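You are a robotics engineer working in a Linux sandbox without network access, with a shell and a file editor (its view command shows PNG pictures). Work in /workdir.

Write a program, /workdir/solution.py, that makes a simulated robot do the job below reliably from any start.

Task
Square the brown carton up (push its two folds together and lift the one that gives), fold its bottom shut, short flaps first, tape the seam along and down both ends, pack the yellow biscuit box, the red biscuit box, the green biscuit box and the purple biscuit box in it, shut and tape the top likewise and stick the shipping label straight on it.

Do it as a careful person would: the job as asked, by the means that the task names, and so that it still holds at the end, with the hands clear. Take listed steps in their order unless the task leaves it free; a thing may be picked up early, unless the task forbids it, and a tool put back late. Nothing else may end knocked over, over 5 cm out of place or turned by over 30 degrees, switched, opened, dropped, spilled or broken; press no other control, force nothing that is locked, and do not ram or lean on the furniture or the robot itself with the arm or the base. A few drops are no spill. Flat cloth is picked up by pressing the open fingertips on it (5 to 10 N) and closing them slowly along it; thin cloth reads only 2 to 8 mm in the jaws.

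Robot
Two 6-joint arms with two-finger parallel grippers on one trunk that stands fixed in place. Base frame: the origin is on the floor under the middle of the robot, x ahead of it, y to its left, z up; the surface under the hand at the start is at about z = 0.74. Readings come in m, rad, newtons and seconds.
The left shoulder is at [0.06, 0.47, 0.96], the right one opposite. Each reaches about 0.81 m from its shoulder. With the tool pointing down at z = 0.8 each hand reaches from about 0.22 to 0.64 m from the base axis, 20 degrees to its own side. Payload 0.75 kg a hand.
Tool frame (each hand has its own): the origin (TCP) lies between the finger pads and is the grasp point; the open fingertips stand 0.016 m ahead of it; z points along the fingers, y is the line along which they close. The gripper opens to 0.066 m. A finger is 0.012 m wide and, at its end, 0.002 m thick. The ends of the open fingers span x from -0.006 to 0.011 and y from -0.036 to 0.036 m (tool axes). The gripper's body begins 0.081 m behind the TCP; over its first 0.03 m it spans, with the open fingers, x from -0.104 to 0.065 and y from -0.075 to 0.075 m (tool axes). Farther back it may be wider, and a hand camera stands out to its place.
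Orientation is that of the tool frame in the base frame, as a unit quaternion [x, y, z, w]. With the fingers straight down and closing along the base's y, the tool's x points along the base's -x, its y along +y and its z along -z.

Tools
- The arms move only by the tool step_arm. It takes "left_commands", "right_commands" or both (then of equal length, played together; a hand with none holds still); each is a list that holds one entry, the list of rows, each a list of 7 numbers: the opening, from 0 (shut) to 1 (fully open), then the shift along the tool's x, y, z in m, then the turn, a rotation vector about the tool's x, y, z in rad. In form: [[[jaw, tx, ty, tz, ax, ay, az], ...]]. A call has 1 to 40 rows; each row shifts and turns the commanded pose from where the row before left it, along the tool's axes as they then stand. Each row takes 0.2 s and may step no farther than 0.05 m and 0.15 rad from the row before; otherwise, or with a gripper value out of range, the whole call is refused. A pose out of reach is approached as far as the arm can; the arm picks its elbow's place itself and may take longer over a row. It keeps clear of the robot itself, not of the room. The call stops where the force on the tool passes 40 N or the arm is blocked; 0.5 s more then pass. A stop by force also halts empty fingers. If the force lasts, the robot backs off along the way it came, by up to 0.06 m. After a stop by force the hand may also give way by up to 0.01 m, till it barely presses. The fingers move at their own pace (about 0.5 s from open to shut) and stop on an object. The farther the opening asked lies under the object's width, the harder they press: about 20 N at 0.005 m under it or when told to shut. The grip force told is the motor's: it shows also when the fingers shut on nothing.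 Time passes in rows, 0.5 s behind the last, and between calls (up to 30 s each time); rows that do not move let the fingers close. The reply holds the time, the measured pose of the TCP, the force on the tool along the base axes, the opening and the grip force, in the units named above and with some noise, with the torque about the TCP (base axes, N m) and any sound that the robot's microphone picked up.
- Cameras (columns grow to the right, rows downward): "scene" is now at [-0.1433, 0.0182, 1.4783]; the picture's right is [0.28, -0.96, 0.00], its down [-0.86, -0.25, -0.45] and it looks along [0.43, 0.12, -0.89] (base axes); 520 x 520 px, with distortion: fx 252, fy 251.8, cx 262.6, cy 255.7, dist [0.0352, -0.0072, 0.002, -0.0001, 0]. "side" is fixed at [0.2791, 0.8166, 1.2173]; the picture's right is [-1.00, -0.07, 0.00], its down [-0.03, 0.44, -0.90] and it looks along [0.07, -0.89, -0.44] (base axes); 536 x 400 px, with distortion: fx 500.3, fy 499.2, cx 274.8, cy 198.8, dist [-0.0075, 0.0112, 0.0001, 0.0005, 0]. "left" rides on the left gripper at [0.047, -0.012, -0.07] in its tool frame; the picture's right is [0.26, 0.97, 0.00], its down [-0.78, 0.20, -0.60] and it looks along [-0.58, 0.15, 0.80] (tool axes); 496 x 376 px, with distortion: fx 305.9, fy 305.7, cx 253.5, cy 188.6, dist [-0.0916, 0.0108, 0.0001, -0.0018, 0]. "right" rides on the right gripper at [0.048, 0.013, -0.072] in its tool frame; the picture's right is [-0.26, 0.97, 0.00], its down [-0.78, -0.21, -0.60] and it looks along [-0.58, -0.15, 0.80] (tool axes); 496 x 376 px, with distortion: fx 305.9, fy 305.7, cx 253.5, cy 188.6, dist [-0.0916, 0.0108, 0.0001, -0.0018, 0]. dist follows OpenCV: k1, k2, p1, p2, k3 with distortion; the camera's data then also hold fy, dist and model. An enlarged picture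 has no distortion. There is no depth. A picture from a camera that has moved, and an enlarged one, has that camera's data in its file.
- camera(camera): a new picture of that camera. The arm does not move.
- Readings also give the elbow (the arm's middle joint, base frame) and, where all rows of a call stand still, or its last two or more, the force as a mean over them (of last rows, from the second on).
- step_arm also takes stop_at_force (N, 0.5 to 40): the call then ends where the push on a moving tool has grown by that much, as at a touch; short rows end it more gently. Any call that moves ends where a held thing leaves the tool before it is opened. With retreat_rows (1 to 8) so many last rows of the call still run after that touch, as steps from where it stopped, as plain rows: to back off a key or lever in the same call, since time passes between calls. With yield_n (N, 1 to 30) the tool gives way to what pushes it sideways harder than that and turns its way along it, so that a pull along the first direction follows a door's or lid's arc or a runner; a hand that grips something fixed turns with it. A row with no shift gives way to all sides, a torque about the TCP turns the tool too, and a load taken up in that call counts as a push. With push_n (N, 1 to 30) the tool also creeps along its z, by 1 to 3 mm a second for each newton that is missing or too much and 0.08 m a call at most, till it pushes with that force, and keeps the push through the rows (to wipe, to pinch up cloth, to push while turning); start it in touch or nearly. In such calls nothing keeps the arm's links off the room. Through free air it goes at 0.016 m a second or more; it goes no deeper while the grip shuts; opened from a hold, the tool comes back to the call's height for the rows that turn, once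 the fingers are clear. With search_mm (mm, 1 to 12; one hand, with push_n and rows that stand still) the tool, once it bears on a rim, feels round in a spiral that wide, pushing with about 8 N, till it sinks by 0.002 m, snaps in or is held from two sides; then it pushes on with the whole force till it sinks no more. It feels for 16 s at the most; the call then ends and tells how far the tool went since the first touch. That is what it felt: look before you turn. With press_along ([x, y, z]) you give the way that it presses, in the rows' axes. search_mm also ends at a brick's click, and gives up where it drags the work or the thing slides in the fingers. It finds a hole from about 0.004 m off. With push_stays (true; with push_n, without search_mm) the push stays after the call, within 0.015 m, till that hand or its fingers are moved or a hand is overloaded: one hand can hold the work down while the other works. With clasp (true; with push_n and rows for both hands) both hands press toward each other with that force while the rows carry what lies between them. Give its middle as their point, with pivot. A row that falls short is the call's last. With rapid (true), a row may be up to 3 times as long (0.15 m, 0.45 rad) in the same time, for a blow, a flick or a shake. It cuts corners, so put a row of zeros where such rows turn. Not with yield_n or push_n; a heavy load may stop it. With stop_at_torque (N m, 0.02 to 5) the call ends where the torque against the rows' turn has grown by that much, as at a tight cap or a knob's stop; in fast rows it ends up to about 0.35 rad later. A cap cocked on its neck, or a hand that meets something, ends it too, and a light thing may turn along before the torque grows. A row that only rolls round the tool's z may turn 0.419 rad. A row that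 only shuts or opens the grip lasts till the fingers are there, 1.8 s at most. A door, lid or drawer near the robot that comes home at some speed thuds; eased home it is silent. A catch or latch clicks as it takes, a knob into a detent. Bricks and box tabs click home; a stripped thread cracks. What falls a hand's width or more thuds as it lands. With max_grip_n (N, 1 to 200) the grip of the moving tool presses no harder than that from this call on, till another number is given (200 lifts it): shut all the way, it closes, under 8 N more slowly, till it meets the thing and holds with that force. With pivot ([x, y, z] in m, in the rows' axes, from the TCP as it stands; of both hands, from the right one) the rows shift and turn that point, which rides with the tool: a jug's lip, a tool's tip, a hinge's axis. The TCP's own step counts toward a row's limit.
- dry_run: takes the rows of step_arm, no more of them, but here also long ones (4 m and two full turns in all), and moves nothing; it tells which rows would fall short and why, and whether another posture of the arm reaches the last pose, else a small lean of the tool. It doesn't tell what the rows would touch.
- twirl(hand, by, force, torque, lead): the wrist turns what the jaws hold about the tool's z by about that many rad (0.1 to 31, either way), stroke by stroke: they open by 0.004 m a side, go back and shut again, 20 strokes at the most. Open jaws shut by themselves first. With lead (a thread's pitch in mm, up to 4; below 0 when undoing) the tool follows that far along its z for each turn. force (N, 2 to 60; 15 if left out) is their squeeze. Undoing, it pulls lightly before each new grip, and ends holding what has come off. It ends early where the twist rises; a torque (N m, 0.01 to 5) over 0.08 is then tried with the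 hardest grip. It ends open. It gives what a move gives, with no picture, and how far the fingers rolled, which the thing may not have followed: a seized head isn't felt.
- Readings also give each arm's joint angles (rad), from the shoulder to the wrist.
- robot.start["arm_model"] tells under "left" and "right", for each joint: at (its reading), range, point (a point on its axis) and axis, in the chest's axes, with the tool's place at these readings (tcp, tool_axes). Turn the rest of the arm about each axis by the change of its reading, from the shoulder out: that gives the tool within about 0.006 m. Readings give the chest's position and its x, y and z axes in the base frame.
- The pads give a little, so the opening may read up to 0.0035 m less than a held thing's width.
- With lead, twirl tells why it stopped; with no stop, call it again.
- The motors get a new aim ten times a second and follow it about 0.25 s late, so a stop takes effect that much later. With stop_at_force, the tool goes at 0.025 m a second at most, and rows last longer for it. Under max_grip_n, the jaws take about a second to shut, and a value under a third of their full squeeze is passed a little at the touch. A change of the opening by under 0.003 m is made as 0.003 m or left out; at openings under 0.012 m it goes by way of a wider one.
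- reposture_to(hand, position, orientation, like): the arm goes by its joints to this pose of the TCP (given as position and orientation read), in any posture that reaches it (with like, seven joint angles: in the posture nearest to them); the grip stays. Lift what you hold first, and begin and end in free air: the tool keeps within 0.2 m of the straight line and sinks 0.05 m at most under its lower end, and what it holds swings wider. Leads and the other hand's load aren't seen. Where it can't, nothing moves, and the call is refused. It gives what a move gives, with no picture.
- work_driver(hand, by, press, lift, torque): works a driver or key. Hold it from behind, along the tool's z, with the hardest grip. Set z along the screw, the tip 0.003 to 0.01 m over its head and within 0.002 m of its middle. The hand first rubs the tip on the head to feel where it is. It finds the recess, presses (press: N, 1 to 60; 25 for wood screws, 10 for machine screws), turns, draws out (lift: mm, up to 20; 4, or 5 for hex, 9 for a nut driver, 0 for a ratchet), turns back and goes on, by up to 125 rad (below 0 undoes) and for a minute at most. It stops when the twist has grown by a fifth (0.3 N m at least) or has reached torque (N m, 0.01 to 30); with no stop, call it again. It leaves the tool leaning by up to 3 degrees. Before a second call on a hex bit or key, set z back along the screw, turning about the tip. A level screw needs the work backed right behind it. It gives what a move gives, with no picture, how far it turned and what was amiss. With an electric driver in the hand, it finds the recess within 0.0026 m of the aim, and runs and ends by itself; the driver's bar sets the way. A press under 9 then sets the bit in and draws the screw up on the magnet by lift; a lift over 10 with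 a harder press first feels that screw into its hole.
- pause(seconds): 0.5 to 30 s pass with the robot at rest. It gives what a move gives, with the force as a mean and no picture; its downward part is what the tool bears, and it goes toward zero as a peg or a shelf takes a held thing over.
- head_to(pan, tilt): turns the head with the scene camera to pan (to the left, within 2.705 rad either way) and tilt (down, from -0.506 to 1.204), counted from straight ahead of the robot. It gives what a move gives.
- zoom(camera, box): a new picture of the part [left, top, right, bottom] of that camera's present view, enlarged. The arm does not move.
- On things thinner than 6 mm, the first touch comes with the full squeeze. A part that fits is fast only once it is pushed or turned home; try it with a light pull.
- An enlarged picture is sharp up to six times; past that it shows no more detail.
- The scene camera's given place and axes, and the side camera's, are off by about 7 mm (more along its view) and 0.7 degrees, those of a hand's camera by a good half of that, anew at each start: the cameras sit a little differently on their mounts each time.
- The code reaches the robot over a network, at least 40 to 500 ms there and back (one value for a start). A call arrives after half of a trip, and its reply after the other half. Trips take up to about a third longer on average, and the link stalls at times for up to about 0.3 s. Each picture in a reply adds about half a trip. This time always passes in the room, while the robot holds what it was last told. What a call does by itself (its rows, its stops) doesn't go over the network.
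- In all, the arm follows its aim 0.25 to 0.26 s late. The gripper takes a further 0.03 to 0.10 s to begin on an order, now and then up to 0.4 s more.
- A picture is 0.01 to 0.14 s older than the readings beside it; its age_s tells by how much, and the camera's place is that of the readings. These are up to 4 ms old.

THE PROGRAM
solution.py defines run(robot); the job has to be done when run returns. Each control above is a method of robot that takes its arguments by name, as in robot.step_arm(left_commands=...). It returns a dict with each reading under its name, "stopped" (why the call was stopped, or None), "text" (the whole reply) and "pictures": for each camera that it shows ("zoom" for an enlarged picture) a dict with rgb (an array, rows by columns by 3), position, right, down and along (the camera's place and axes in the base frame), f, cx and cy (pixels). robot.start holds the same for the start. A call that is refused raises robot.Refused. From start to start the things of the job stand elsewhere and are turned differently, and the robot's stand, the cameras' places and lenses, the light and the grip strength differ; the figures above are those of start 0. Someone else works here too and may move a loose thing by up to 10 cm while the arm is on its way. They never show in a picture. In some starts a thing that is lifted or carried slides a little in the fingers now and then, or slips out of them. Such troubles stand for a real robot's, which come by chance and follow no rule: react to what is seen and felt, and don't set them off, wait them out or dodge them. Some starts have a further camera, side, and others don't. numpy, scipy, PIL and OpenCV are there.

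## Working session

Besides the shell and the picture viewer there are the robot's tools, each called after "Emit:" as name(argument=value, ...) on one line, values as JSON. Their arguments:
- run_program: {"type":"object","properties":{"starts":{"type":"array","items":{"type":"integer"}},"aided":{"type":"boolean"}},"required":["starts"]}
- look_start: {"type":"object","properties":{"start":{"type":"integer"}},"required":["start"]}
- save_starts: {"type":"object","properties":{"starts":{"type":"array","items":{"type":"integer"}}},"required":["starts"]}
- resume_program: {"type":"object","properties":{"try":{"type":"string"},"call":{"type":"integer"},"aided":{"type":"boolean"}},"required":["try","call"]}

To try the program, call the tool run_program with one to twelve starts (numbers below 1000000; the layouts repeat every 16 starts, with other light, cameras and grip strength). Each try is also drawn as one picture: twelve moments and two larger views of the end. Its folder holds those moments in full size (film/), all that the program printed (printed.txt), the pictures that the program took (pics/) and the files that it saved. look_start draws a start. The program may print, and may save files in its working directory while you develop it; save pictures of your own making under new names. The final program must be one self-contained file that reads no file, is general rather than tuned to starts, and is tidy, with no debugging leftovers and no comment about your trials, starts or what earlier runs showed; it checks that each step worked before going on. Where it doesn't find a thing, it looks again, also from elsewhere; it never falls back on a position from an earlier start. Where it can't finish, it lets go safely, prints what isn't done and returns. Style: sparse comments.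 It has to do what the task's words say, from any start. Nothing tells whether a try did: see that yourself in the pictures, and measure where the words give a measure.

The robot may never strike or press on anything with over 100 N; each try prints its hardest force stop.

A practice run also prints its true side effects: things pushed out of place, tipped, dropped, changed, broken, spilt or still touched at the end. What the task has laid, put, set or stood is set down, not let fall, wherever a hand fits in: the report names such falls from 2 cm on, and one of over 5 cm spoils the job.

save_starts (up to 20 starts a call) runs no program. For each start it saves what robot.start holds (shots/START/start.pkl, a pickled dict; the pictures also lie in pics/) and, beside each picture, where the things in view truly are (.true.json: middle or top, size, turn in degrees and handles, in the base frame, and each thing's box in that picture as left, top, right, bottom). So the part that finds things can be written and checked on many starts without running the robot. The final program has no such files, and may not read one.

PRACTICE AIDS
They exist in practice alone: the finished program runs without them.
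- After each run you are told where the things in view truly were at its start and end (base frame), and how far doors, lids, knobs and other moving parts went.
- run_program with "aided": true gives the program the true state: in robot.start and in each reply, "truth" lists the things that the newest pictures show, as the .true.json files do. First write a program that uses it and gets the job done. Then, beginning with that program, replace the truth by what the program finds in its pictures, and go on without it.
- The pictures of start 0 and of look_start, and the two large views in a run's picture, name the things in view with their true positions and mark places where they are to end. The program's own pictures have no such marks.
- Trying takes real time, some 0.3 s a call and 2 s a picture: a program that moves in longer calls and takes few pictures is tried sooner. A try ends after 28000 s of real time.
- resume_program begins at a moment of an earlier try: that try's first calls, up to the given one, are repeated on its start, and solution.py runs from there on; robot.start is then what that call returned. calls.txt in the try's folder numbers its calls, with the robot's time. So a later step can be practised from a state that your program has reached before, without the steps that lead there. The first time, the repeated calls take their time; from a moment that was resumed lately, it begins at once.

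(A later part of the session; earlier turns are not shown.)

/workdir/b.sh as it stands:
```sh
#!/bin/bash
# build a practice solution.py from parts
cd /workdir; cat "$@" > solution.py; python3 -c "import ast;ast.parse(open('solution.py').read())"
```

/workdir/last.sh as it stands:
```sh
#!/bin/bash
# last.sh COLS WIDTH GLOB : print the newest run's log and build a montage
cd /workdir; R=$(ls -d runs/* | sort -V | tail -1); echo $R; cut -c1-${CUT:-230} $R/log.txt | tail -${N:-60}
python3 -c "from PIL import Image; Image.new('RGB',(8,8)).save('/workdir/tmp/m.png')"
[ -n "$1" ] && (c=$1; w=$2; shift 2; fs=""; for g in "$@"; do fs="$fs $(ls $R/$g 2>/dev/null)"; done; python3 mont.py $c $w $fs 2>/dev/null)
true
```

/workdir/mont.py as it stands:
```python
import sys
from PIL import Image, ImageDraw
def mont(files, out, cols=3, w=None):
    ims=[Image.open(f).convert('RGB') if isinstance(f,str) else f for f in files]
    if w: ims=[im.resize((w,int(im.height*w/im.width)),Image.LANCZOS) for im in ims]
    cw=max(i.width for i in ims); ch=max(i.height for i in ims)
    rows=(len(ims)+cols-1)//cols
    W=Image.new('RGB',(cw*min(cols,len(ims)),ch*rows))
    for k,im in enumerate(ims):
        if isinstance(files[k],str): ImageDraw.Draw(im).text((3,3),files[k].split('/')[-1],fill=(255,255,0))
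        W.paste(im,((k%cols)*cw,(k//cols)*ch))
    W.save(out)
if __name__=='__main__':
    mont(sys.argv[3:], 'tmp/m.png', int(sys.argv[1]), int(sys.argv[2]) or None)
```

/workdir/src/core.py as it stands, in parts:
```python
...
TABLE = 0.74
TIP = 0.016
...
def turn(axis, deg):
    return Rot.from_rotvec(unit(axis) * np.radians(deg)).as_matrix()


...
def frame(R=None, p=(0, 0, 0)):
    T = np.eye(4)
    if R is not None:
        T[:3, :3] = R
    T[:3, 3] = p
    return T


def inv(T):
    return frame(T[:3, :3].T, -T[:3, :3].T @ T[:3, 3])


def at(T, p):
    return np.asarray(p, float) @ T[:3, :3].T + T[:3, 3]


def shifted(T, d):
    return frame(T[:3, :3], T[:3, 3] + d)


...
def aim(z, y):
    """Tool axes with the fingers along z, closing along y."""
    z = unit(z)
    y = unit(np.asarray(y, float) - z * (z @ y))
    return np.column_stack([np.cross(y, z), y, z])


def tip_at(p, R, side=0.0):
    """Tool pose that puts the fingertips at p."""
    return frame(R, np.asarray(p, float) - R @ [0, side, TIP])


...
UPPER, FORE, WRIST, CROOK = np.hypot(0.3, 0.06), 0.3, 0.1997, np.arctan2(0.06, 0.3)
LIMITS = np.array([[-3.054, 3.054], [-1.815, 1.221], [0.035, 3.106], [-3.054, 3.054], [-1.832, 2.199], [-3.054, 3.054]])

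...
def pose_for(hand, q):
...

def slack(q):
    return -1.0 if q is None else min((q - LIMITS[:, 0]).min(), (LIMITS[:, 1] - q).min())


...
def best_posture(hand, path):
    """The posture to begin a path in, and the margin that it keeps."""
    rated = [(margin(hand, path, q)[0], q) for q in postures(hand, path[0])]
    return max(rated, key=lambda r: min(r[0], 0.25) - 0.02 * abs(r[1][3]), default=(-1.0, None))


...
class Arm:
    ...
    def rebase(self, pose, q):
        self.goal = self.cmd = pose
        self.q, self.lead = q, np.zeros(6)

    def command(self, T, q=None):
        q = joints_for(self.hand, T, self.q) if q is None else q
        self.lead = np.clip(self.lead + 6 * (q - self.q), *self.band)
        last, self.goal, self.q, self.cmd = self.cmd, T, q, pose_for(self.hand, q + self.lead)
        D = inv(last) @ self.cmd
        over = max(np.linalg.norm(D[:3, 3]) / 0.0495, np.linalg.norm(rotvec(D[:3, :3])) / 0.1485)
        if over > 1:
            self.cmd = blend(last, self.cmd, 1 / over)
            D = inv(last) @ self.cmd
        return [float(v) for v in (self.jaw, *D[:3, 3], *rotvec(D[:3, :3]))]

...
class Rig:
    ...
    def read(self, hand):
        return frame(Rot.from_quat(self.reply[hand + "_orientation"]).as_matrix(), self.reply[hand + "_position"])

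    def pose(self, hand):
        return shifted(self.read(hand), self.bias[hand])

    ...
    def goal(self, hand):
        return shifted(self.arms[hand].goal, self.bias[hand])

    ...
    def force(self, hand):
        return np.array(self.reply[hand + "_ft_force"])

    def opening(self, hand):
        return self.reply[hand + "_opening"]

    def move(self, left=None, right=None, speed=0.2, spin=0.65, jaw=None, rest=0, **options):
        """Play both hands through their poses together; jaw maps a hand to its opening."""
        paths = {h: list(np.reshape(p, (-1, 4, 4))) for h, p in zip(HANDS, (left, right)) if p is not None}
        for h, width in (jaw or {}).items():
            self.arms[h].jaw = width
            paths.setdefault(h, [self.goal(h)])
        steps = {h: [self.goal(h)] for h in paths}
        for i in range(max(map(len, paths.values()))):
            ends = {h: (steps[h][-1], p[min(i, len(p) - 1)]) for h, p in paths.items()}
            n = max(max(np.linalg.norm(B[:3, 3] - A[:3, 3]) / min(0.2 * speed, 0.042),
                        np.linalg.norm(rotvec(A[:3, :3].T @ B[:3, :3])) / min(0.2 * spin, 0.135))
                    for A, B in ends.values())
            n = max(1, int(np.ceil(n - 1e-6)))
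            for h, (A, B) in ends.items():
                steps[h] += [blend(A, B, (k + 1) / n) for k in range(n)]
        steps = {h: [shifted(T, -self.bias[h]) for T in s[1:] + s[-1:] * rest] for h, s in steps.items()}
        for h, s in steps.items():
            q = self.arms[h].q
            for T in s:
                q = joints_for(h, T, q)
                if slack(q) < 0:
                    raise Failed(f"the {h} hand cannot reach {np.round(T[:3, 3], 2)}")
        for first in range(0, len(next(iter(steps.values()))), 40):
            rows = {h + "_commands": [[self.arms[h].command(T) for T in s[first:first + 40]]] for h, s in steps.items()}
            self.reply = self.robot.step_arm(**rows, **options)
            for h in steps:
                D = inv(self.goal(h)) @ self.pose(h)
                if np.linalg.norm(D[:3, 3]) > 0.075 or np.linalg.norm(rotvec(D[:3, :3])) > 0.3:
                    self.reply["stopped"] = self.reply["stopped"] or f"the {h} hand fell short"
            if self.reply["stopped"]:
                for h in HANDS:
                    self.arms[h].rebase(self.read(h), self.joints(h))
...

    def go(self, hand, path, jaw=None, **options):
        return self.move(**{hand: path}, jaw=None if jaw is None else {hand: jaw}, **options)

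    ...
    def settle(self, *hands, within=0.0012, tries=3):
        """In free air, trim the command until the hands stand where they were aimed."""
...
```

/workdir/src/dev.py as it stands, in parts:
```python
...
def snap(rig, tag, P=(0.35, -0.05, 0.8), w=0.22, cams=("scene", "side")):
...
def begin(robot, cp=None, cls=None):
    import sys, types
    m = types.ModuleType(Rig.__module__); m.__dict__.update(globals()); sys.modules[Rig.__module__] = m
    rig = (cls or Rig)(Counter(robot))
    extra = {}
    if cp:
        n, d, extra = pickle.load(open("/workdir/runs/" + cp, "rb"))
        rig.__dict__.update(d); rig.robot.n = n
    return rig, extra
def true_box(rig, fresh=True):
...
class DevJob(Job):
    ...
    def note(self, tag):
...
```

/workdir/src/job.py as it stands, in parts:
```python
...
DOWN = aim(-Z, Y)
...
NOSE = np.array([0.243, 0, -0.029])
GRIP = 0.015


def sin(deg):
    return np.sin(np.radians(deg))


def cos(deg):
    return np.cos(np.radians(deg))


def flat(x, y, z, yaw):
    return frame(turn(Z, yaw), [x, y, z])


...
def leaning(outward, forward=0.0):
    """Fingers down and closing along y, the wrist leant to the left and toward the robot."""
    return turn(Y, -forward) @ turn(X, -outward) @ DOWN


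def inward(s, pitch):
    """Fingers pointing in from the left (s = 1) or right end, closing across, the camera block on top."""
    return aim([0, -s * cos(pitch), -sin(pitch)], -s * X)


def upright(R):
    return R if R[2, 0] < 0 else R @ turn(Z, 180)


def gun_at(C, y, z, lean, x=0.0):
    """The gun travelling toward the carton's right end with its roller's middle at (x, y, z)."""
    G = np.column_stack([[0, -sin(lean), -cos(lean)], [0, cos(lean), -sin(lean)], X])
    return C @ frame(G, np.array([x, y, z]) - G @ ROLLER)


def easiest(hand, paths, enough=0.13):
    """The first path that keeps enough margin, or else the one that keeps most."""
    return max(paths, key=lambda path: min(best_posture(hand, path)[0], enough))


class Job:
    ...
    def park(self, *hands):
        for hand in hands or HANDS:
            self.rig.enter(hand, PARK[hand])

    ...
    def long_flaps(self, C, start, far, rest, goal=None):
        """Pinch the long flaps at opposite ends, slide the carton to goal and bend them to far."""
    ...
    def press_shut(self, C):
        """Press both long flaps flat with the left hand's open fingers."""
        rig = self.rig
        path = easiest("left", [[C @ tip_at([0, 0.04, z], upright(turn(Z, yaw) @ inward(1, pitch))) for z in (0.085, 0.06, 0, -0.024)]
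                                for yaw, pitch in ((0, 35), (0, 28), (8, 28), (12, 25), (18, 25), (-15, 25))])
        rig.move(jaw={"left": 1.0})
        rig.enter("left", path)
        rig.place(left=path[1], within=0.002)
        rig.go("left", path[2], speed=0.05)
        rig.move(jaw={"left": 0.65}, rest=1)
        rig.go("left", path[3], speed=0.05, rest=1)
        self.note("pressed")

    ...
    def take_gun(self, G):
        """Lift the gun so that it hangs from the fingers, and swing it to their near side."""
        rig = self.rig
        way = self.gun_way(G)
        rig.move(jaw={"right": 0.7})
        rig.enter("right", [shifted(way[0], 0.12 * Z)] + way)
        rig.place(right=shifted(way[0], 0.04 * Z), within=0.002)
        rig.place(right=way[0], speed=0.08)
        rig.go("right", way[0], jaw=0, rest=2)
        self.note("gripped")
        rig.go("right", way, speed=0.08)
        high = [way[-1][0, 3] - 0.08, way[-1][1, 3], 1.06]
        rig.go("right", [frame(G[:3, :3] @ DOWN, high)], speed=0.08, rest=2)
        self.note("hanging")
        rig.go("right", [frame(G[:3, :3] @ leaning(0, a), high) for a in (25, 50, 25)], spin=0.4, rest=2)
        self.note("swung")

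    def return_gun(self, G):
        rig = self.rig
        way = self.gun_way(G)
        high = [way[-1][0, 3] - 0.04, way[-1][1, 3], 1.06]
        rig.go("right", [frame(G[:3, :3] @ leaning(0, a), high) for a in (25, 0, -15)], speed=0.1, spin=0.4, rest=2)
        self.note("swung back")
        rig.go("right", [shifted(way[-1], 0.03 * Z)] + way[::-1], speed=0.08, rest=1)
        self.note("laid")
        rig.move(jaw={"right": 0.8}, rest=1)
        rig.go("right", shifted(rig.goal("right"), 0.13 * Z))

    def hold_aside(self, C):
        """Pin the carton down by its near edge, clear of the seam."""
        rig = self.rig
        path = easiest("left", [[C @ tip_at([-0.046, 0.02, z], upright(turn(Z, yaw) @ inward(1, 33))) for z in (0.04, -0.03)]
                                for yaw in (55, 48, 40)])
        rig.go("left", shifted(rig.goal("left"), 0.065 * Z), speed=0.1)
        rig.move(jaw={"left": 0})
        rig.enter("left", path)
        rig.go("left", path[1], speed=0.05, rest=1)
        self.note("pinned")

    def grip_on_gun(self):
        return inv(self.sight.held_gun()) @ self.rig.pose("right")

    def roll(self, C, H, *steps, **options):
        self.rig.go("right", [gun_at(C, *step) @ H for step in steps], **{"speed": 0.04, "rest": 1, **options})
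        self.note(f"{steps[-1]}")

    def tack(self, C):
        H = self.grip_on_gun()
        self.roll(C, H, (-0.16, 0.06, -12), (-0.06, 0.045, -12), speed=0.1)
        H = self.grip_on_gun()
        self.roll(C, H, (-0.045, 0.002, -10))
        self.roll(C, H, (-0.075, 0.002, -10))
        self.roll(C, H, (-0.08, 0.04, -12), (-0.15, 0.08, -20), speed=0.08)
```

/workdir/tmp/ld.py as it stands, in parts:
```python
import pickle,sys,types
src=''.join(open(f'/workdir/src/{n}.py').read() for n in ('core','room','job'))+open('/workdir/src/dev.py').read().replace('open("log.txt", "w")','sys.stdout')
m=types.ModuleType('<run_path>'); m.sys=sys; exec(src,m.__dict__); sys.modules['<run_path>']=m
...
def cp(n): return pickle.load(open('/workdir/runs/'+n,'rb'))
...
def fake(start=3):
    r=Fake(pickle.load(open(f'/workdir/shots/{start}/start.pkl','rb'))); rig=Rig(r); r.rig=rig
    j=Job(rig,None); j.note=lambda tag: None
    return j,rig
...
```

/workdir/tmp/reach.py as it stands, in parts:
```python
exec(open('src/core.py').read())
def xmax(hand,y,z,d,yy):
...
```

```bash
cd /workdir && cat tmp/lay.py | head -50; python3 tmp/lay.py; ls -t tmp/*.png | head -3
```

```text
import json,glob,cv2,numpy as np
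ims=[]
for s in range(16):
    T={}
    for f in glob.glob(f'shots/{s}/pics/*.true.json'):
        for t in json.load(open(f))['things']: T[t['name']]=t
    im=np.full((330,420,3),255,np.uint8)
    px=lambda x,y:(int(210-y*440),int(330-x*440))
    def rect(c,sz,yaw,col,fill=False):
        a=np.radians(yaw); u=np.array([np.cos(a),np.sin(a)]); v=np.array([-u[1],u[0]])
        P=np.array([px(*(np.array(c[:2])+i*u*sz[0]/2+j*v*sz[1]/2)) for i,j in((1,1),(1,-1),(-1,-1),(-1,1))])
        (cv2.fillPoly(im,[P],col) if fill else cv2.polylines(im,[P],True,col,1))
    for g in np.arange(-0.4,0.41,0.1): cv2.line(im,px(0,g),px(0.75,g),(200,200,200) if abs(g)>0.01 else (120,120,120))
    for g in np.arange(0.1,0.71,0.1): cv2.line(im,px(g,-0.5),px(g,0.5),(200,200,200)); cv2.putText(im,f"{g:.1f}",px(g,0.47),0,0.35,(0,0,0))
    cv2.line(im,px(0.17,-0.5),px(0.17,0.5),(0,0,0))
    cols={'yellow':(0,200,230),'red b':(0,0,220),'green':(0,170,0),'purple':(160,0,140)}
    for n,t in T.items():
        if n=='brown carton':
            a=np.radians(t['yaw']); rect(np.array(t['centre'][:2])+0.067*np.array([np.cos(a),np.sin(a)]),(0.334,0.228),t['yaw'],(40,90,160))
        elif 'size' in t and 'centre' in t:
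            c=[v for k,v in cols.items() if n.startswith(k)]
            rect(t['centre'],t['size'],t['yaw'],c[0] if c else (60,60,60),bool(c))
    cv2.putText(im,str(s),(5,18),0,0.6,(0,0,255),2)
    ims.append(im[:290])
cv2.imwrite('tmp/m.png',np.vstack([np.hstack(ims[i:i+4]) for i in range(0,16,4)]))
tmp/m.png
tmp/m2.png
tmp/a.png
```

View /workdir/tmp/m.png

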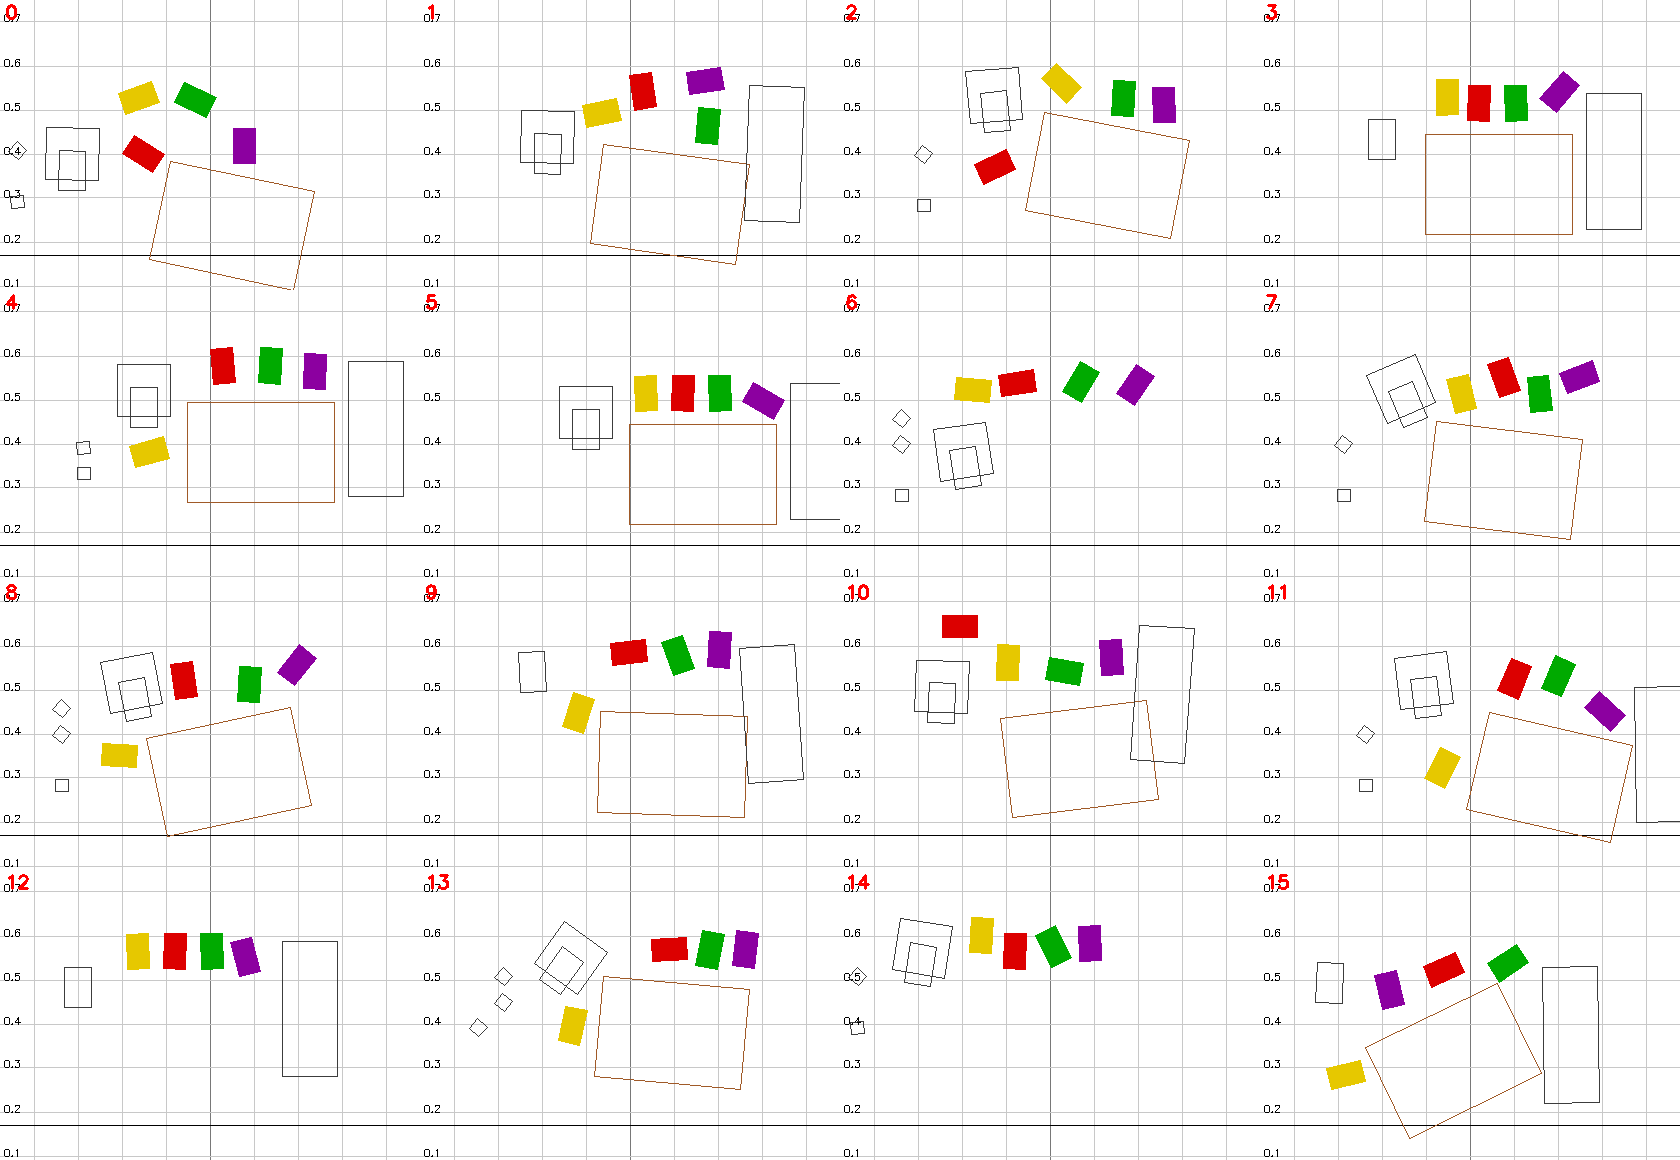

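```bash
cd /workdir && cat > tmp/k3.py <<'E'
exec(open('tmp/ld.py').read())
def Hfor(psi):
    R = aim([cos(psi), 0, sin(psi)], Y); return frame(R, np.array([GRIP, 0, 0]) - R @ [0.004, 0, 0.012])
def strip(C,psi,end=-68):
    H=Hfor(psi)
    return [gun_at(C,*s)@H for s in [(-0.06,0.06,-12),(0.03,0.07,-25),(0.14,0.06,-28),(0.145,0.02,-22),(0.14,-0.035,-10),(0.06,-0.035,3),(0.06,0.0,0),(0.075,0.02,-4),(0.07,-0.004,-5),(-0.1,-0.004,-10),(-0.115,0.0,-40),(-0.125,-0.005,end),(-0.09,-0.04,end),(-0.21,-0.03,-50)]]
for top in (0.899,0.831):
  for x in (0.30,0.33):
    print('top',top,'x',x)
    for y in (0.0,-0.03,-0.06):
        row=[]
        for yaw in (10,20,30,40):
            row.append(' '.join(f"{max(best_posture('right',strip(flat(x,y,top,yaw),psi))[0],-0.09):5.2f}" for psi in (25,35,45,55,65)))
        print(f"{y:5.2f}",' | '.join(row))
E
python3 tmp/k3.py
```

```text
top 0.899 x 0.3
 0.00 -0.09 -0.09 -0.09 -0.09  0.06 | -0.09 -0.09  0.33  0.08 -0.09 | -0.09 -0.09  0.39  0.25 -0.09 | -0.09  0.47  0.43  0.34  0.02
-0.03 -0.09 -0.09  0.28 -0.09 -0.09 | -0.09  0.38  0.34  0.15 -0.09 | -0.09  0.45  0.39  0.27 -0.09 |  0.45  0.47  0.43  0.34  0.04
-0.06 -0.09  0.39  0.28  0.08 -0.09 |  0.34  0.42  0.35  0.20 -0.09 |  0.47  0.45  0.40  0.29 -0.09 |  0.49  0.46  0.42  0.34  0.10
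top 0.899 x 0.33
 0.00 -0.09 -0.09 -0.09 -0.09  0.01 | -0.09 -0.09 -0.09  0.16 -0.08 | -0.09 -0.09  0.41  0.27 -0.09 | -0.09  0.47  0.44  0.37  0.09
-0.03 -0.09 -0.09 -0.09 -0.03 -0.09 | -0.09 -0.09  0.36  0.18 -0.09 | -0.09  0.46  0.41  0.30 -0.09 |  0.41  0.47  0.44  0.37  0.10
-0.06 -0.09  0.28  0.31  0.07 -0.09 | -0.09  0.43  0.37  0.22 -0.09 |  0.45  0.46  0.41  0.31 -0.07 |  0.46  0.47  0.43  0.36  0.12
top 0.831 x 0.3
 0.00 -0.09 -0.09 -0.09 -0.09  0.20 | -0.09  0.36  0.16 -0.09  0.10 |  0.45  0.41  0.30 -0.09 -0.09 |  0.48  0.44  0.37  0.13 -0.09
-0.03 -0.09  0.29 -0.03 -0.09  0.17 |  0.43  0.37  0.20 -0.09 -0.00 |  0.46  0.41  0.31 -0.06 -0.09 |  0.48  0.44  0.37  0.14 -0.09
-0.06  0.39  0.31  0.10 -0.09  0.04 |  0.44  0.38  0.24 -0.09 -0.09 |  0.46  0.42  0.32 -0.04 -0.09 |  0.48  0.44  0.36  0.15 -0.06
top 0.831 x 0.33
 0.00 -0.09 -0.09 -0.09 -0.09  0.27 | -0.09  0.38  0.21 -0.09  0.09 |  0.36  0.43  0.33 -0.04 -0.09 |  0.46  0.45  0.39  0.15 -0.09
-0.03 -0.09  0.31  0.05 -0.09  0.19 |  0.45  0.39  0.24 -0.09 -0.02 |  0.47  0.43  0.33 -0.01 -0.09 |  0.46  0.45  0.38  0.16 -0.07
-0.06  0.41  0.33  0.11 -0.09  0.10 |  0.45  0.39  0.26 -0.09 -0.09 |  0.47  0.43  0.34  0.07 -0.09 |  0.46  0.45  0.38  0.16 -0.09
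```

```bash
cd /workdir && python3 - <<'E'
s=open('src/core.py').read()
s=s.replace('''def slack(q):''','''def yielding(hand, q, force):
    """How far the joints' aim has to lead for the fingertips to push with this force."""
    tips = [at(pose_for(hand, q + d), [0, 0, TIP]) for d in np.vstack([np.zeros(6), 1e-4 * np.eye(6)])]
    return (np.array(tips[1:]) - tips[0]) @ force / (1e-4 * STIFFNESS)


def slack(q):''')
s=s.replace('''LIMITS = np''','''STIFFNESS = np.array([85, 250, 220, 65, 130, 10])
LIMITS = np''')
s=s.replace('''        self.q, self.lead = q, np.zeros(6)

    def command(self, T, q=None):''','''        self.q, self.lead, self.push = q, np.zeros(6), np.zeros(3)

    def command(self, T, q=None, push=None):''')
s=s.replace('''        last, self.goal, self.q, self.cmd = self.cmd, T, q, pose_for(self.hand, q + self.lead)
''','''        self.push = self.push if push is None else push
        lead = self.lead + (yielding(self.hand, q, self.push) if self.push.any() else 0)
        last, self.goal, self.q, self.cmd = self.cmd, T, q, pose_for(self.hand, q + lead)
''')
s=s.replace('''jaw=None, rest=0, **options):
        """Play both hands through their poses together; jaw maps a hand to its opening."""''','''jaw=None, push=None, rest=0, **options):
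        """Play both hands through their poses together; jaw and push map a hand to its new opening and force."""''')
s=s.replace('''            paths.setdefault(h, [self.goal(h)])
        steps =''','''        for h in [*(jaw or {}), *(push or {})]:
            paths.setdefault(h, [self.goal(h)])
        steps =''')
s=s.replace('''        steps = {h: [shifted(T, -self.bias[h]) for T in s[1:] + s[-1:] * rest] for h, s in steps.items()}
''','''        pushes = {h: (self.arms[h].push, np.array((push or {}).get(h, self.arms[h].push), float)) for h in steps}
        rise = max(int(np.linalg.norm(b - a) / 4) + 1 for a, b in pushes.values())
        steps = {h: s[1:] + s[-1:] * (rise + 1 - len(s)) for h, s in steps.items()}
        pushes = {h: list(np.linspace(a, b, len(steps[h]) + 1)[1:]) + [b] * rest for h, (a, b) in pushes.items()}
        steps = {h: [shifted(T, -self.bias[h]) for T in s + s[-1:] * rest] for h, s in steps.items()}
''')
s=s.replace('''            rows = {h + "_commands": [[self.arms[h].command(T) for T in s[first:first + 40]]] for h, s in steps.items()}''',
'''            rows = {h + "_commands": [[self.arms[h].command(T, push=f) for T, f in list(zip(s, pushes[h]))[first:first + 40]]]
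                    for h, s in steps.items()}''')
s=s.replace('''    def go(self, hand, path, jaw=None, **options):
        return self.move(**{hand: path}, jaw=None if jaw is None else {hand: jaw}, **options)''','''    def go(self, hand, path=None, **options):
        for name in ("jaw", "push"):
            if name in options:
                options[name] = {hand: options[name]}
        return self.move(**{hand: path}, **options)''')
open('src/core.py','w').write(s)
s=open('src/dev.py').read()
s=s.replace("rig.__dict__.update(d); rig.robot.n = n","""rig.__dict__.update(d); rig.robot.n = n
        for a in rig.arms.values(): a.__dict__.setdefault("push", np.zeros(3))""")
open('src/dev.py','w').write(s)
s=open('src/job.py').read()
s=s.replace('''        rig.go("right", way, speed=0.08)
        high = [way[-1][0, 3] - 0.08, way[-1][1, 3], 1.06]
        rig.go("right", [frame(G[:3, :3] @ DOWN, high)], speed=0.08, rest=2)
        self.note("hanging")
        rig.go("right", [frame(G[:3, :3] @ leaning(0, a), high) for a in (25, 50, 25)], spin=0.4, rest=2)
''','''        rig.go("right", way, speed=0.08, push=GUN_WEIGHT / 2)
        high = [way[-1][0, 3] - 0.06, way[-1][1, 3], 1.06]
        rig.go("right", [frame(G[:3, :3] @ DOWN, high)], speed=0.08, push=GUN_WEIGHT, rest=2)
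        self.note("hanging")
        rig.go("right", [frame(turn(Z, 25) @ leaning(0, a), [0.34, high[1], 1.13]) for a in (25, SWING + 28, SWING)], speed=0.1, spin=0.4, rest=2)
''')
s=s.replace("GRIP = 0.015\n","GRIP, SWING = 0.015, 43\nGUN_WEIGHT = 3.6 * Z\n")
s=s.replace('''        path = easiest("left", [[C @ tip_at([-0.046, 0.02, z], upright(turn(Z, yaw) @ inward(1, 33))) for z in (0.04, -0.03)]
                                for yaw in (55, 48, 40)])
        rig.go("left", shifted(rig.goal("left"), 0.065 * Z), speed=0.1)
''','''        path = easiest("left", [[C @ tip_at([-0.042, 0.02, z], upright(turn(Z, yaw) @ inward(1, 36))) for z in (0.04, 0.008, 0.003)]
                                for yaw in (55, 48, 40)])
        rig.go("left", push=np.zeros(3))
        rig.go("left", shifted(rig.goal("left"), 0.04 * Z), speed=0.1)
''')
s=s.replace('''        rig.go("left", path[1], speed=0.05, rest=1)
        self.note("pinned")''','''        rig.settle("left", within=0.002)
        rig.go("left", path[1], speed=0.05)
        rig.go("left", path[2], push=-22 * Z, rest=1)
        self.note("pinned")''')
s=s.replace('''for z in (0.085, 0.06, 0, -0.024)]''','''for z in (0.085, 0.06, 0.012, 0.005)]''')
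s=s.replace('''        rig.go("left", path[2], speed=0.05)
        rig.move(jaw={"left": 0.65}, rest=1)
        rig.go("left", path[3], speed=0.05, rest=1)''','''        rig.go("left", path[2], speed=0.05, push=-7 * Z)
        rig.move(jaw={"left": 0.65}, rest=1)
        rig.go("left", path[3], push=-18 * Z, rest=1)''')
s=s.replace('''        self.roll(C, H, (-0.045, 0.002, -10))
        self.roll(C, H, (-0.075, 0.002, -10))
        self.roll(C, H, (-0.08, 0.04, -12), (-0.15, 0.08, -20), speed=0.08)''','''        self.roll(C, H, (-0.025, 0.03, -10), (-0.025, 0.014, -8))
        self.roll(C, H, (-0.025, 0.012, -8), push=-4 * Z)
        self.roll(C, H, (-0.085, 0.012, -8))
        self.roll(C, H, (-0.085, 0.03, -10), push=GUN_WEIGHT)
        self.roll(C, H, (-0.15, 0.09, -20), speed=0.08)''')
open('src/job.py','w').write(s)
E
cat > src/exp.py <<'E'
def go(robot):
    j, rig, e = job_at(robot, "053_start3/cp_short.pkl"); C = e["C"]
    D = flat(0.31, -0.03, C[2, 3], 30)
    j.long_flaps(C, 0, 86, 45, D); D = j.sight.standing(D); j.note("long"); mark(rig, "long", C=D)
    j.park("right"); j.press_shut(D); D = j.C = j.sight.standing(D)
    G = flat(0.29, -0.344, 0.769, 0); j.take_gun(G); mark(rig, "gun", C=D, G=G)
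    j.tack(D); mark(rig, "tacked", C=D, G=G)
    j.hold_aside(D); D = j.C = j.sight.standing(D); mark(rig, "aside", C=D, G=G)
    H = j.grip_on_gun()
    j.roll(D, H, (0, 0.06, -20), (0.145, 0.05, -24), speed=0.1)
    H = j.grip_on_gun()
    j.roll(D, H, (0.145, 0.0, -15), (0.14, -0.04, -8))
    mark(rig, "left", C=D, G=G)
    H = j.grip_on_gun()
    for y, l in ((0.1, -4), (0.08, 0), (0.06, 3)):
        j.roll(D, H, (y, -0.04, l))
    snap(rig, "wall", P=(0.31, -0.03, 0.9), w=0.2)
    j.roll(D, H, (0.06, -0.02, 3))
    j.roll(D, H, (0.06, 0.0, 3))
    j.roll(D, H, (0.075, 0.02, 0))
    j.roll(D, H, (0.08, 0.012, -4), push=-6 * Z)
    j.roll(D, H, (0.04, 0.012, -5))
    snap(rig, "top", P=(0.31, -0.03, 0.9), w=0.2)
    j.roll(D, H, (-0.085, 0.012, -8))
    mark(rig, "along", C=D, G=G)
    snap(rig, "along", P=(0.31, -0.03, 0.9), w=0.2)
E
cat > tmp/dry.py <<'E'
# offline dry run of src/exp.py with an ideal robot: python3 tmp/dry.py
exec(open('tmp/ld.py').read())
import re
class FakeSight:
    def __init__(s,rig): s.rig=rig; s.psi=SWING
    def standing(s,g): return g
    def tube(s,g): return g
    def held_gun(s,g=None):
        R = aim([cos(s.psi), 0, sin(s.psi)], Y); return s.rig.pose('right')@inv(frame(R, np.array([GRIP, 0, 0]) - R @ [0.004, 0, 0.012]))
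    def flat_carton(s): return flat(0.33,0.002,TABLE,0)
    def gun(s): return flat(0.29,-0.344,0.769,0)
def job_at(robot,c=None):
    j,rig=fake(); e={}
    if c:
        n,d,e=cp(c); r=rig.robot; rig.__dict__.update(d); r.s=dict(rig.reply); r.s['stopped']=None
        for a in rig.arms.values(): a.__dict__.setdefault("push", np.zeros(3))
    j.sight=FakeSight(rig); return j,rig,e
mark=snap=lambda *a,**k: None
exec(open('src/exp.py').read()); go(None); print('dry ok')
E
python3 tmp/dry.py && ./b.sh src/core.py src/room.py src/job.py src/dev.py src/exp.py
```

```text
dry ok
```

Emit:
resume_program(try="runs/053_start3", call=72, aided=true)

```text
start 3: the program ran to its end; ended at 285 s after 96 calls; force stops 0; side effects: parcel front bottom is still touched; parcel gun is still touched; picture: runs/057_start3/film.png
truly, at the start (base frame, m): brown carton middle [0.33, 0.002, 0.742], turned -90.0 degrees; yellow biscuit box middle [0.529, 0.051, 0.756], turned -179.0 degrees; brown carton inside top [0.29, 0.002, 0.811], turned -90.0 degrees; red biscuit box middle [0.515, -0.021, 0.756], turned -1.0 degrees; green biscuit box middle [0.515, -0.105, 0.756], turned 1.0 degrees; purple biscuit box middle [0.541, -0.204, 0.756], turned 139.0 degrees; shipping label middle [0.433, 0.2, 0.815], turned -90.0 degrees; brown carton back wall middle [0.33, -0.132, 0.75], turned to 178.0 degrees (shut 90.0, open 0.0); brown carton right wall middle [0.33, -0.165, 0.744], turned to 2.0 degrees (shut 90.0, open 0.0); brown carton back bottom flap middle [0.25, -0.132, 0.75], turned to 0.0 degrees (shut 90.0, open 0.0); brown carton back top flap middle [0.41, -0.132, 0.75], turned to 0.0 degrees (shut 90.0, open 0.0); brown carton right bottom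 flap middle [0.254, -0.165, 0.744], turned to -0.0 degrees (shut 90.0, open 0.0); brown carton right top flap middle [0.406, -0.165, 0.744], turned to -0.0 degrees (shut 90.0, open 0.0); brown carton left bottom flap middle [0.254, 0.035, 0.748], turned to 0.0 degrees (shut 90.0, open 0.0); brown carton front bottom flap middle [0.25, 0.002, 0.742], turned to 0.0 degrees (shut 90.0, open 0.0); red tape gun middle [0.383, -0.327, 0.769], turned 0.0 degrees
truly, at the end (base frame, m): brown carton middle [0.257, -0.061, 0.854], turned -59.0 degrees; yellow biscuit box middle [0.529, 0.051, 0.756], turned -179.0 degrees; brown carton inside top [0.316, -0.025, 0.893], turned -59.0 degrees; red biscuit box middle [0.515, -0.021, 0.756], turned -1.0 degrees; green biscuit box middle [0.515, -0.105, 0.756], turned 1.0 degrees; purple biscuit box middle [0.541, -0.204, 0.756], turned 139.0 degrees; shipping label middle [0.433, 0.2, 0.815], turned -90.0 degrees; brown carton front bottom flap middle [0.286, -0.043, 0.899], turned to 90.4 degrees (shut 90.0, open 0.0); brown carton left bottom flap middle [0.281, 0.03, 0.896], turned to 90.1 degrees (shut 90.0, open 0.0); brown carton back bottom flap middle [0.348, -0.011, 0.899], turned to 90.2 degrees (shut 90.0, open 0.0); brown carton left wall middle [0.264, 0.06, 0.854], turned to 87.9 degrees (shut 90.0, open 0.0); brown carton right bottom flap middle [0.353, -0.084, 0.895], turned to 90.3 degrees (shut 90.0, open 0.0); red tape gun middle [0.342, -0.071, 1.06], turned 119.0 degrees; brown carton back wall middle [0.377, 0.007, 0.854], turned to 92.1 degrees (shut 90.0, open 0.0); brown carton front top flap middle [0.258, -0.06, 0.774], turned to 2.5 degrees (shut 90.0, open 0.0); brown carton right wall middle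 [0.37, -0.114, 0.854], turned to 87.9 degrees (shut 90.0, open 0.0)
truly, parts that move: brown carton back wall turns from 90 (shut) to 0 (open) degrees: 178 at the start, 45 to 178 on the way, 92.1 at the end; brown carton right wall turns from 90 (shut) to 0 (open) degrees: 2 at the start, 2 to 135 on the way, 87.9 at the end; brown carton back bottom flap turns from 90 (shut) to 0 (open) degrees: 0 at the start, -1.5 to 90.4 on the way, 90.2 at the end; brown carton back top flap turns from 90 (shut) to 0 (open) degrees: 0 at the start, 0 to 1.5 on the way, 0.8 at the end; brown carton right bottom flap turns from 90 (shut) to 0 (open) degrees: -0 at the start, -1.1 to 141.7 on the way, 90.3 at the end; brown carton right top flap turns from 90 (shut) to 0 (open) degrees: -0 at the start, -0 to -0 on the way, -0 at the end; brown carton left bottom flap turns from 90 (shut) to 0 (open) degrees: 0 at the start, -1.8 to 141.1 on the way, 90.1 at the end; brown carton front bottom flap turns from 90 (shut) to 0 (open) degrees: 0 at the start, -6.1 to 90.4 on the way, 90.4 at the end
```

```bash
cd /workdir && CUT=250 ./last.sh 2 500 's*.png' | sed 's/ z\[[^]]*\] th [0-9.]*//; s/ lb=[0-9]* rb=[0-9]*//'
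```

```text
runs/057_start3
78 pinched: lag [ 1 -1  2] [2 1 2] o 2.3 2.7 box [ 0.299 -0.026  0.854] yaw 5 bb=-1 fb=0 lt=-0 rt=-0  
80 slid: lag [ 2  0 -2] [3 1 2] o 2.3 2.3 box [ 0.308 -0.028  0.857] yaw 30 bb=-1 fb=-1 lt=-0 rt=-0  
82 bent: lag [ 0  0 -5] [ 0 -2 -3] o 3.5 3.9 box [ 0.317 -0.023  0.854] yaw 31 bb=77 fb=76 lt=-0 rt=-0  
88 long: lag [ 0 -5 -3] [-1  0  2] o 26.5 26.5 box [ 0.319 -0.025  0.854] yaw 31 bb=42 fb=43 lt=-0 rt=-0  
## checkpoint long: call 89
96 pressed: lag [-2 -1 -2] [-1  0 -3] o 42.9 26.5 box [ 0.319 -0.025  0.854] yaw 31 bb=90 fb=90 bt=2 lt=-0  
105 gripped: lag [-2 -1 -2] [0 0 0] o 42.9 22.2 box [ 0.319 -0.025  0.854] yaw 31 bb=90 fb=90 bt=2 lt=-0  
108 hanging: lag [-2 -1 -2] [1 5 1] o 42.9 21.8 box [ 0.319 -0.025  0.854] yaw 31 bb=90 fb=90 bt=2 lt=-0 psi -22 pry 1 roller [ -88 -360  -66] lean 11  
110 swung: lag [-2 -1 -2] [-2  7  7] o 42.9 21.8 box [ 0.319 -0.025  0.854] yaw 31 bb=90 fb=90 bt=1 lt=-0 psi 43 pry 1 roller [-155 -319  -18] lean -1  
## checkpoint gun: call 111
113 (-0.06, 0.045, -12): lag [-2 -1 -2] [-5  6  6] o 42.9 21.8 box [ 0.319 -0.025  0.854] yaw 31 bb=90 fb=90 bt=1 lt=-0 psi 44 pry -1 roller [ -6 -75  36] lean -10  
116 (-0.025, 0.014, -8): lag [-2 -1 -2] [-7  4 -2] o 42.9 21.8 box [ 0.319 -0.025  0.854] yaw 31 bb=90 fb=90 bt=1 lt=-0 psi 45 pry 0 roller [  6 -35  15] lean -8  
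118 (-0.025, 0.012, -8): lag [-2 -1 -2] [-6  3 -4] o 42.9 21.8 box [ 0.319 -0.025  0.854] yaw 31 bb=90 fb=90 bt=1 lt=-0 psi 45 pry 0 roller [  8 -34  14] lean -7  heard: rip
120 (-0.085, 0.012, -8): lag [-2 -1 -2] [ 1  2 -2] o 42.9 21.8 box [ 0.319 -0.026  0.854] yaw 31 bb=90 fb=90 bt=1 lt=-0 psi 44 pry 0 roller [  0 -84  14] lean -9  heard: rip
122 (-0.085, 0.03, -10): lag [-2 -1 -2] [0 3 5] o 42.9 21.8 box [ 0.319 -0.025  0.854] yaw 31 bb=90 fb=90 bt=1 lt=-0 psi 44 pry 0 roller [ -3 -89  25] lean -10  
124 (-0.15, 0.09, -20): lag [-1 -1 -2] [-1  6  6] o 42.9 21.8 box [ 0.319 -0.025  0.854] yaw 31 bb=90 fb=90 bt=1 lt=-0 psi 44 pry 0 roller [  -3 -153   89] lean -21  heard: snap
## checkpoint tacked: call 125
134 pinned: lag [-4  0 -7] [-2  6  4] o 0.0 21.8 box [ 0.319 -0.026  0.854] yaw 31 bb=90 fb=90 ft=1 psi 44 pry 0 roller [  -2 -155   90] lean -21  
## checkpoint aside: call 136
138 (0.145, 0.05, -24): lag [-5  0 -7] [-4  4  6] o 0.0 21.8 box [ 0.319 -0.026  0.854] yaw 31 bb=90 fb=90 ft=1 psi 44 pry -1 roller [  2 129  34] lean -21  
141 (0.14, -0.04, -8): lag [-5  0 -7] [-6  3  6] o 0.0 21.8 box [ 0.319 -0.026  0.854] yaw 31 bb=90 fb=90 ft=1 psi 45 pry -1 roller [  3 128 -48] lean -7  
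## checkpoint left: call 142
144 (0.1, -0.04, -4): lag [-5  0 -8] [ 5 -3  4] o 0.0 21.8 box [ 0.319 -0.026  0.854] yaw 31 bb=90 fb=90 ft=1 psi 45 pry 1 roller [ -1 117 -45] lean -7  
146 (0.08, -0.04, 0): lag [-5  0 -8] [ 8 -3  3] o 0.0 23.0 box [ 0.319 -0.026  0.854] yaw 31 bb=90 fb=90 ft=1 psi 44 pry 5 roller [  2 115 -46] lean -6  
148 (0.06, -0.04, 3): lag [-5  0 -8] [11 -7  2] o 0.0 24.2 box [ 0.318 -0.026  0.854] yaw 31 bb=90 fb=90 ft=1 psi 44 pry 7 roller [ -4 116 -48] lean -7  
153 (0.06, -0.02, 3): lag [-5  0 -7] [14 -7  5] o 0.0 24.2 box [ 0.318 -0.026  0.854] yaw 31 bb=90 fb=90 ft=2 psi 45 pry 7 roller [ -9 117 -30] lean -7  heard: rip
155 (0.06, 0.0, 3): lag [-5  0 -7] [14 -6  4] o 0.0 24.2 box [ 0.318 -0.026  0.854] yaw 31 bb=90 fb=90 ft=2 psi 45 pry 7 roller [-10 115 -10] lean -6  heard: rip
157 (0.075, 0.02, 0): lag [-5  0 -8] [-2  2  3] o 0.0 21.8 box [ 0.318 -0.026  0.854] yaw 31 bb=90 fb=90 ft=2 psi 45 pry -1 roller [ 1 76 14] lean 0  
159 (0.08, 0.012, -4): lag [-5  0 -7] [-2  5 -4] o 0.0 21.8 box [ 0.318 -0.026  0.854] yaw 31 bb=90 fb=90 ft=2 psi 45 pry -2 roller [ 2 75 14] lean -3  heard: rip
161 (0.04, 0.012, -5): lag [-5 -1 -7] [ 4  1 -3] o 0.0 21.8 box [ 0.317 -0.027  0.854] yaw 31 bb=90 fb=90 ft=2 psi 44 pry -2 roller [-1 43 14] lean -5  heard: rip
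165 (-0.085, 0.012, -8): lag [-5 -1 -7] [3 2 1] o 0.0 21.8 box [ 0.317 -0.027  0.854] yaw 31 bb=90 fb=90 ft=2 psi 45 pry -1 roller [ -4 -79  14] lean -9  heard: rip, rip, rip
## checkpoint along: call 166
```

View /workdir/tmp/m.png

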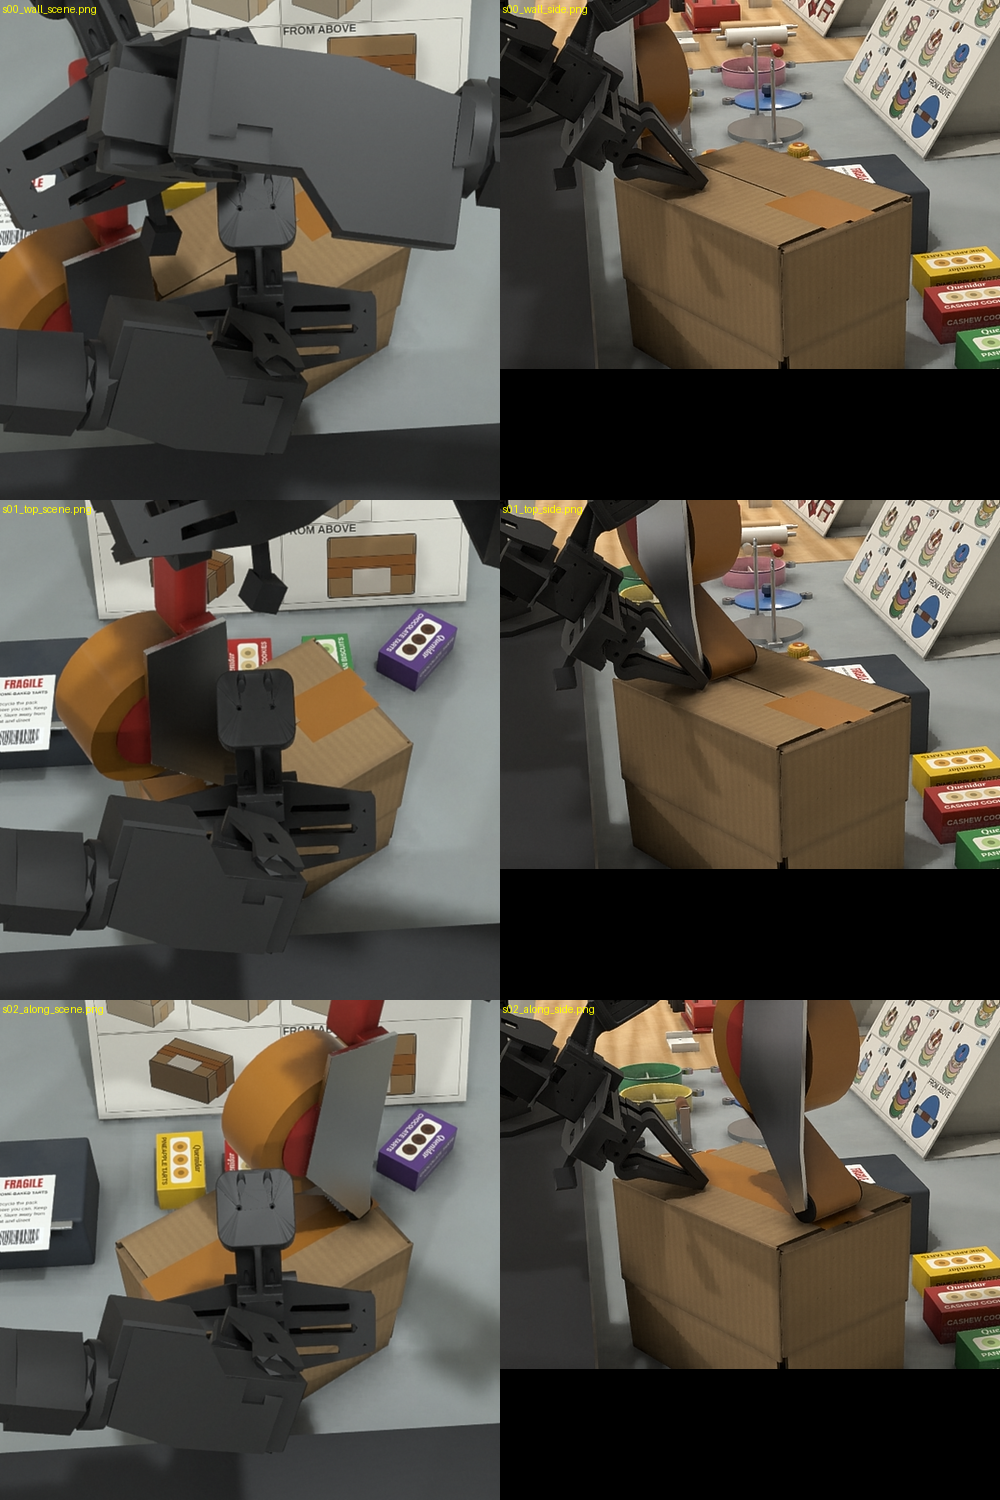

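```bash
cd /workdir
python3 - <<'E'
s=open('src/job.py').read()
s=s.replace('''        high = [way[-1][0, 3] - 0.04, way[-1][1, 3], 1.06]
        rig.go("right", [frame(G[:3, :3] @ leaning(0, a), high) for a in (25, 0, -15)], speed=0.1, spin=0.4, rest=2)
        self.note("swung back")
        rig.go("right", [shifted(way[-1], 0.03 * Z)] + way[::-1], speed=0.08, rest=1)
''','''        high = [way[-1][0, 3] - 0.04, way[-1][1, 3], 1.07]
        rig.go("right", [frame(G[:3, :3] @ leaning(0, a), high) for a in (SWING, 0, -15)], speed=0.1, spin=0.4, rest=2)
        self.note("swung back")
        rig.go("right", [shifted(way[-1], 0.03 * Z)] + way[::-1], speed=0.08, push=np.zeros(3), rest=1)
''')
open('src/job.py','w').write(s)
E
cat > src/exp.py <<'E'
def go(robot):
    j, rig, e = job_at(robot, "057_start3/cp_along.pkl"); D = j.C = e["C"]; G = e["G"]
    H = j.grip_on_gun()
    j.roll(D, H, (-0.09, 0.012, -10))
    j.roll(D, H, (-0.095, 0.028, -15), push=GUN_WEIGHT)
    j.roll(D, H, (-0.115, 0.04, -40), (-0.135, 0.035, -60), (-0.14, 0.03, -80), speed=0.12, spin=0.5)
    j.roll(D, H, (-0.135, 0.005, -80))
    j.roll(D, H, (-0.115, 0.005, -80), push=GUN_WEIGHT + 2 * D[:3, 1])
    j.roll(D, H, (-0.115, 0.0, -80), push=GUN_WEIGHT + 5 * D[:3, 1])
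    j.roll(D, H, (-0.115, -0.02, -80))
    snap(rig, "wall", P=(0.35, -0.1, 0.9), w=0.2)
    j.roll(D, H, (-0.14, -0.015, -80), push=GUN_WEIGHT)
    j.roll(D, H, (-0.22, 0.0, -55), speed=0.08)
    mark(rig, "cut", C=D, G=G)
    j.return_gun(G)
    rig.go("left", push=np.zeros(3)); rig.go("left", shifted(rig.goal("left"), 0.06 * Z)); j.park()
    j.note("done"); mark(rig, "taped", C=j.sight.standing(D), G=G)
    snap(rig, "taped", P=(0.31, -0.03, 0.88), w=0.16)
E
python3 tmp/dry.py && ./b.sh src/core.py src/room.py src/job.py src/dev.py src/exp.py
```

```text
dry ok
```

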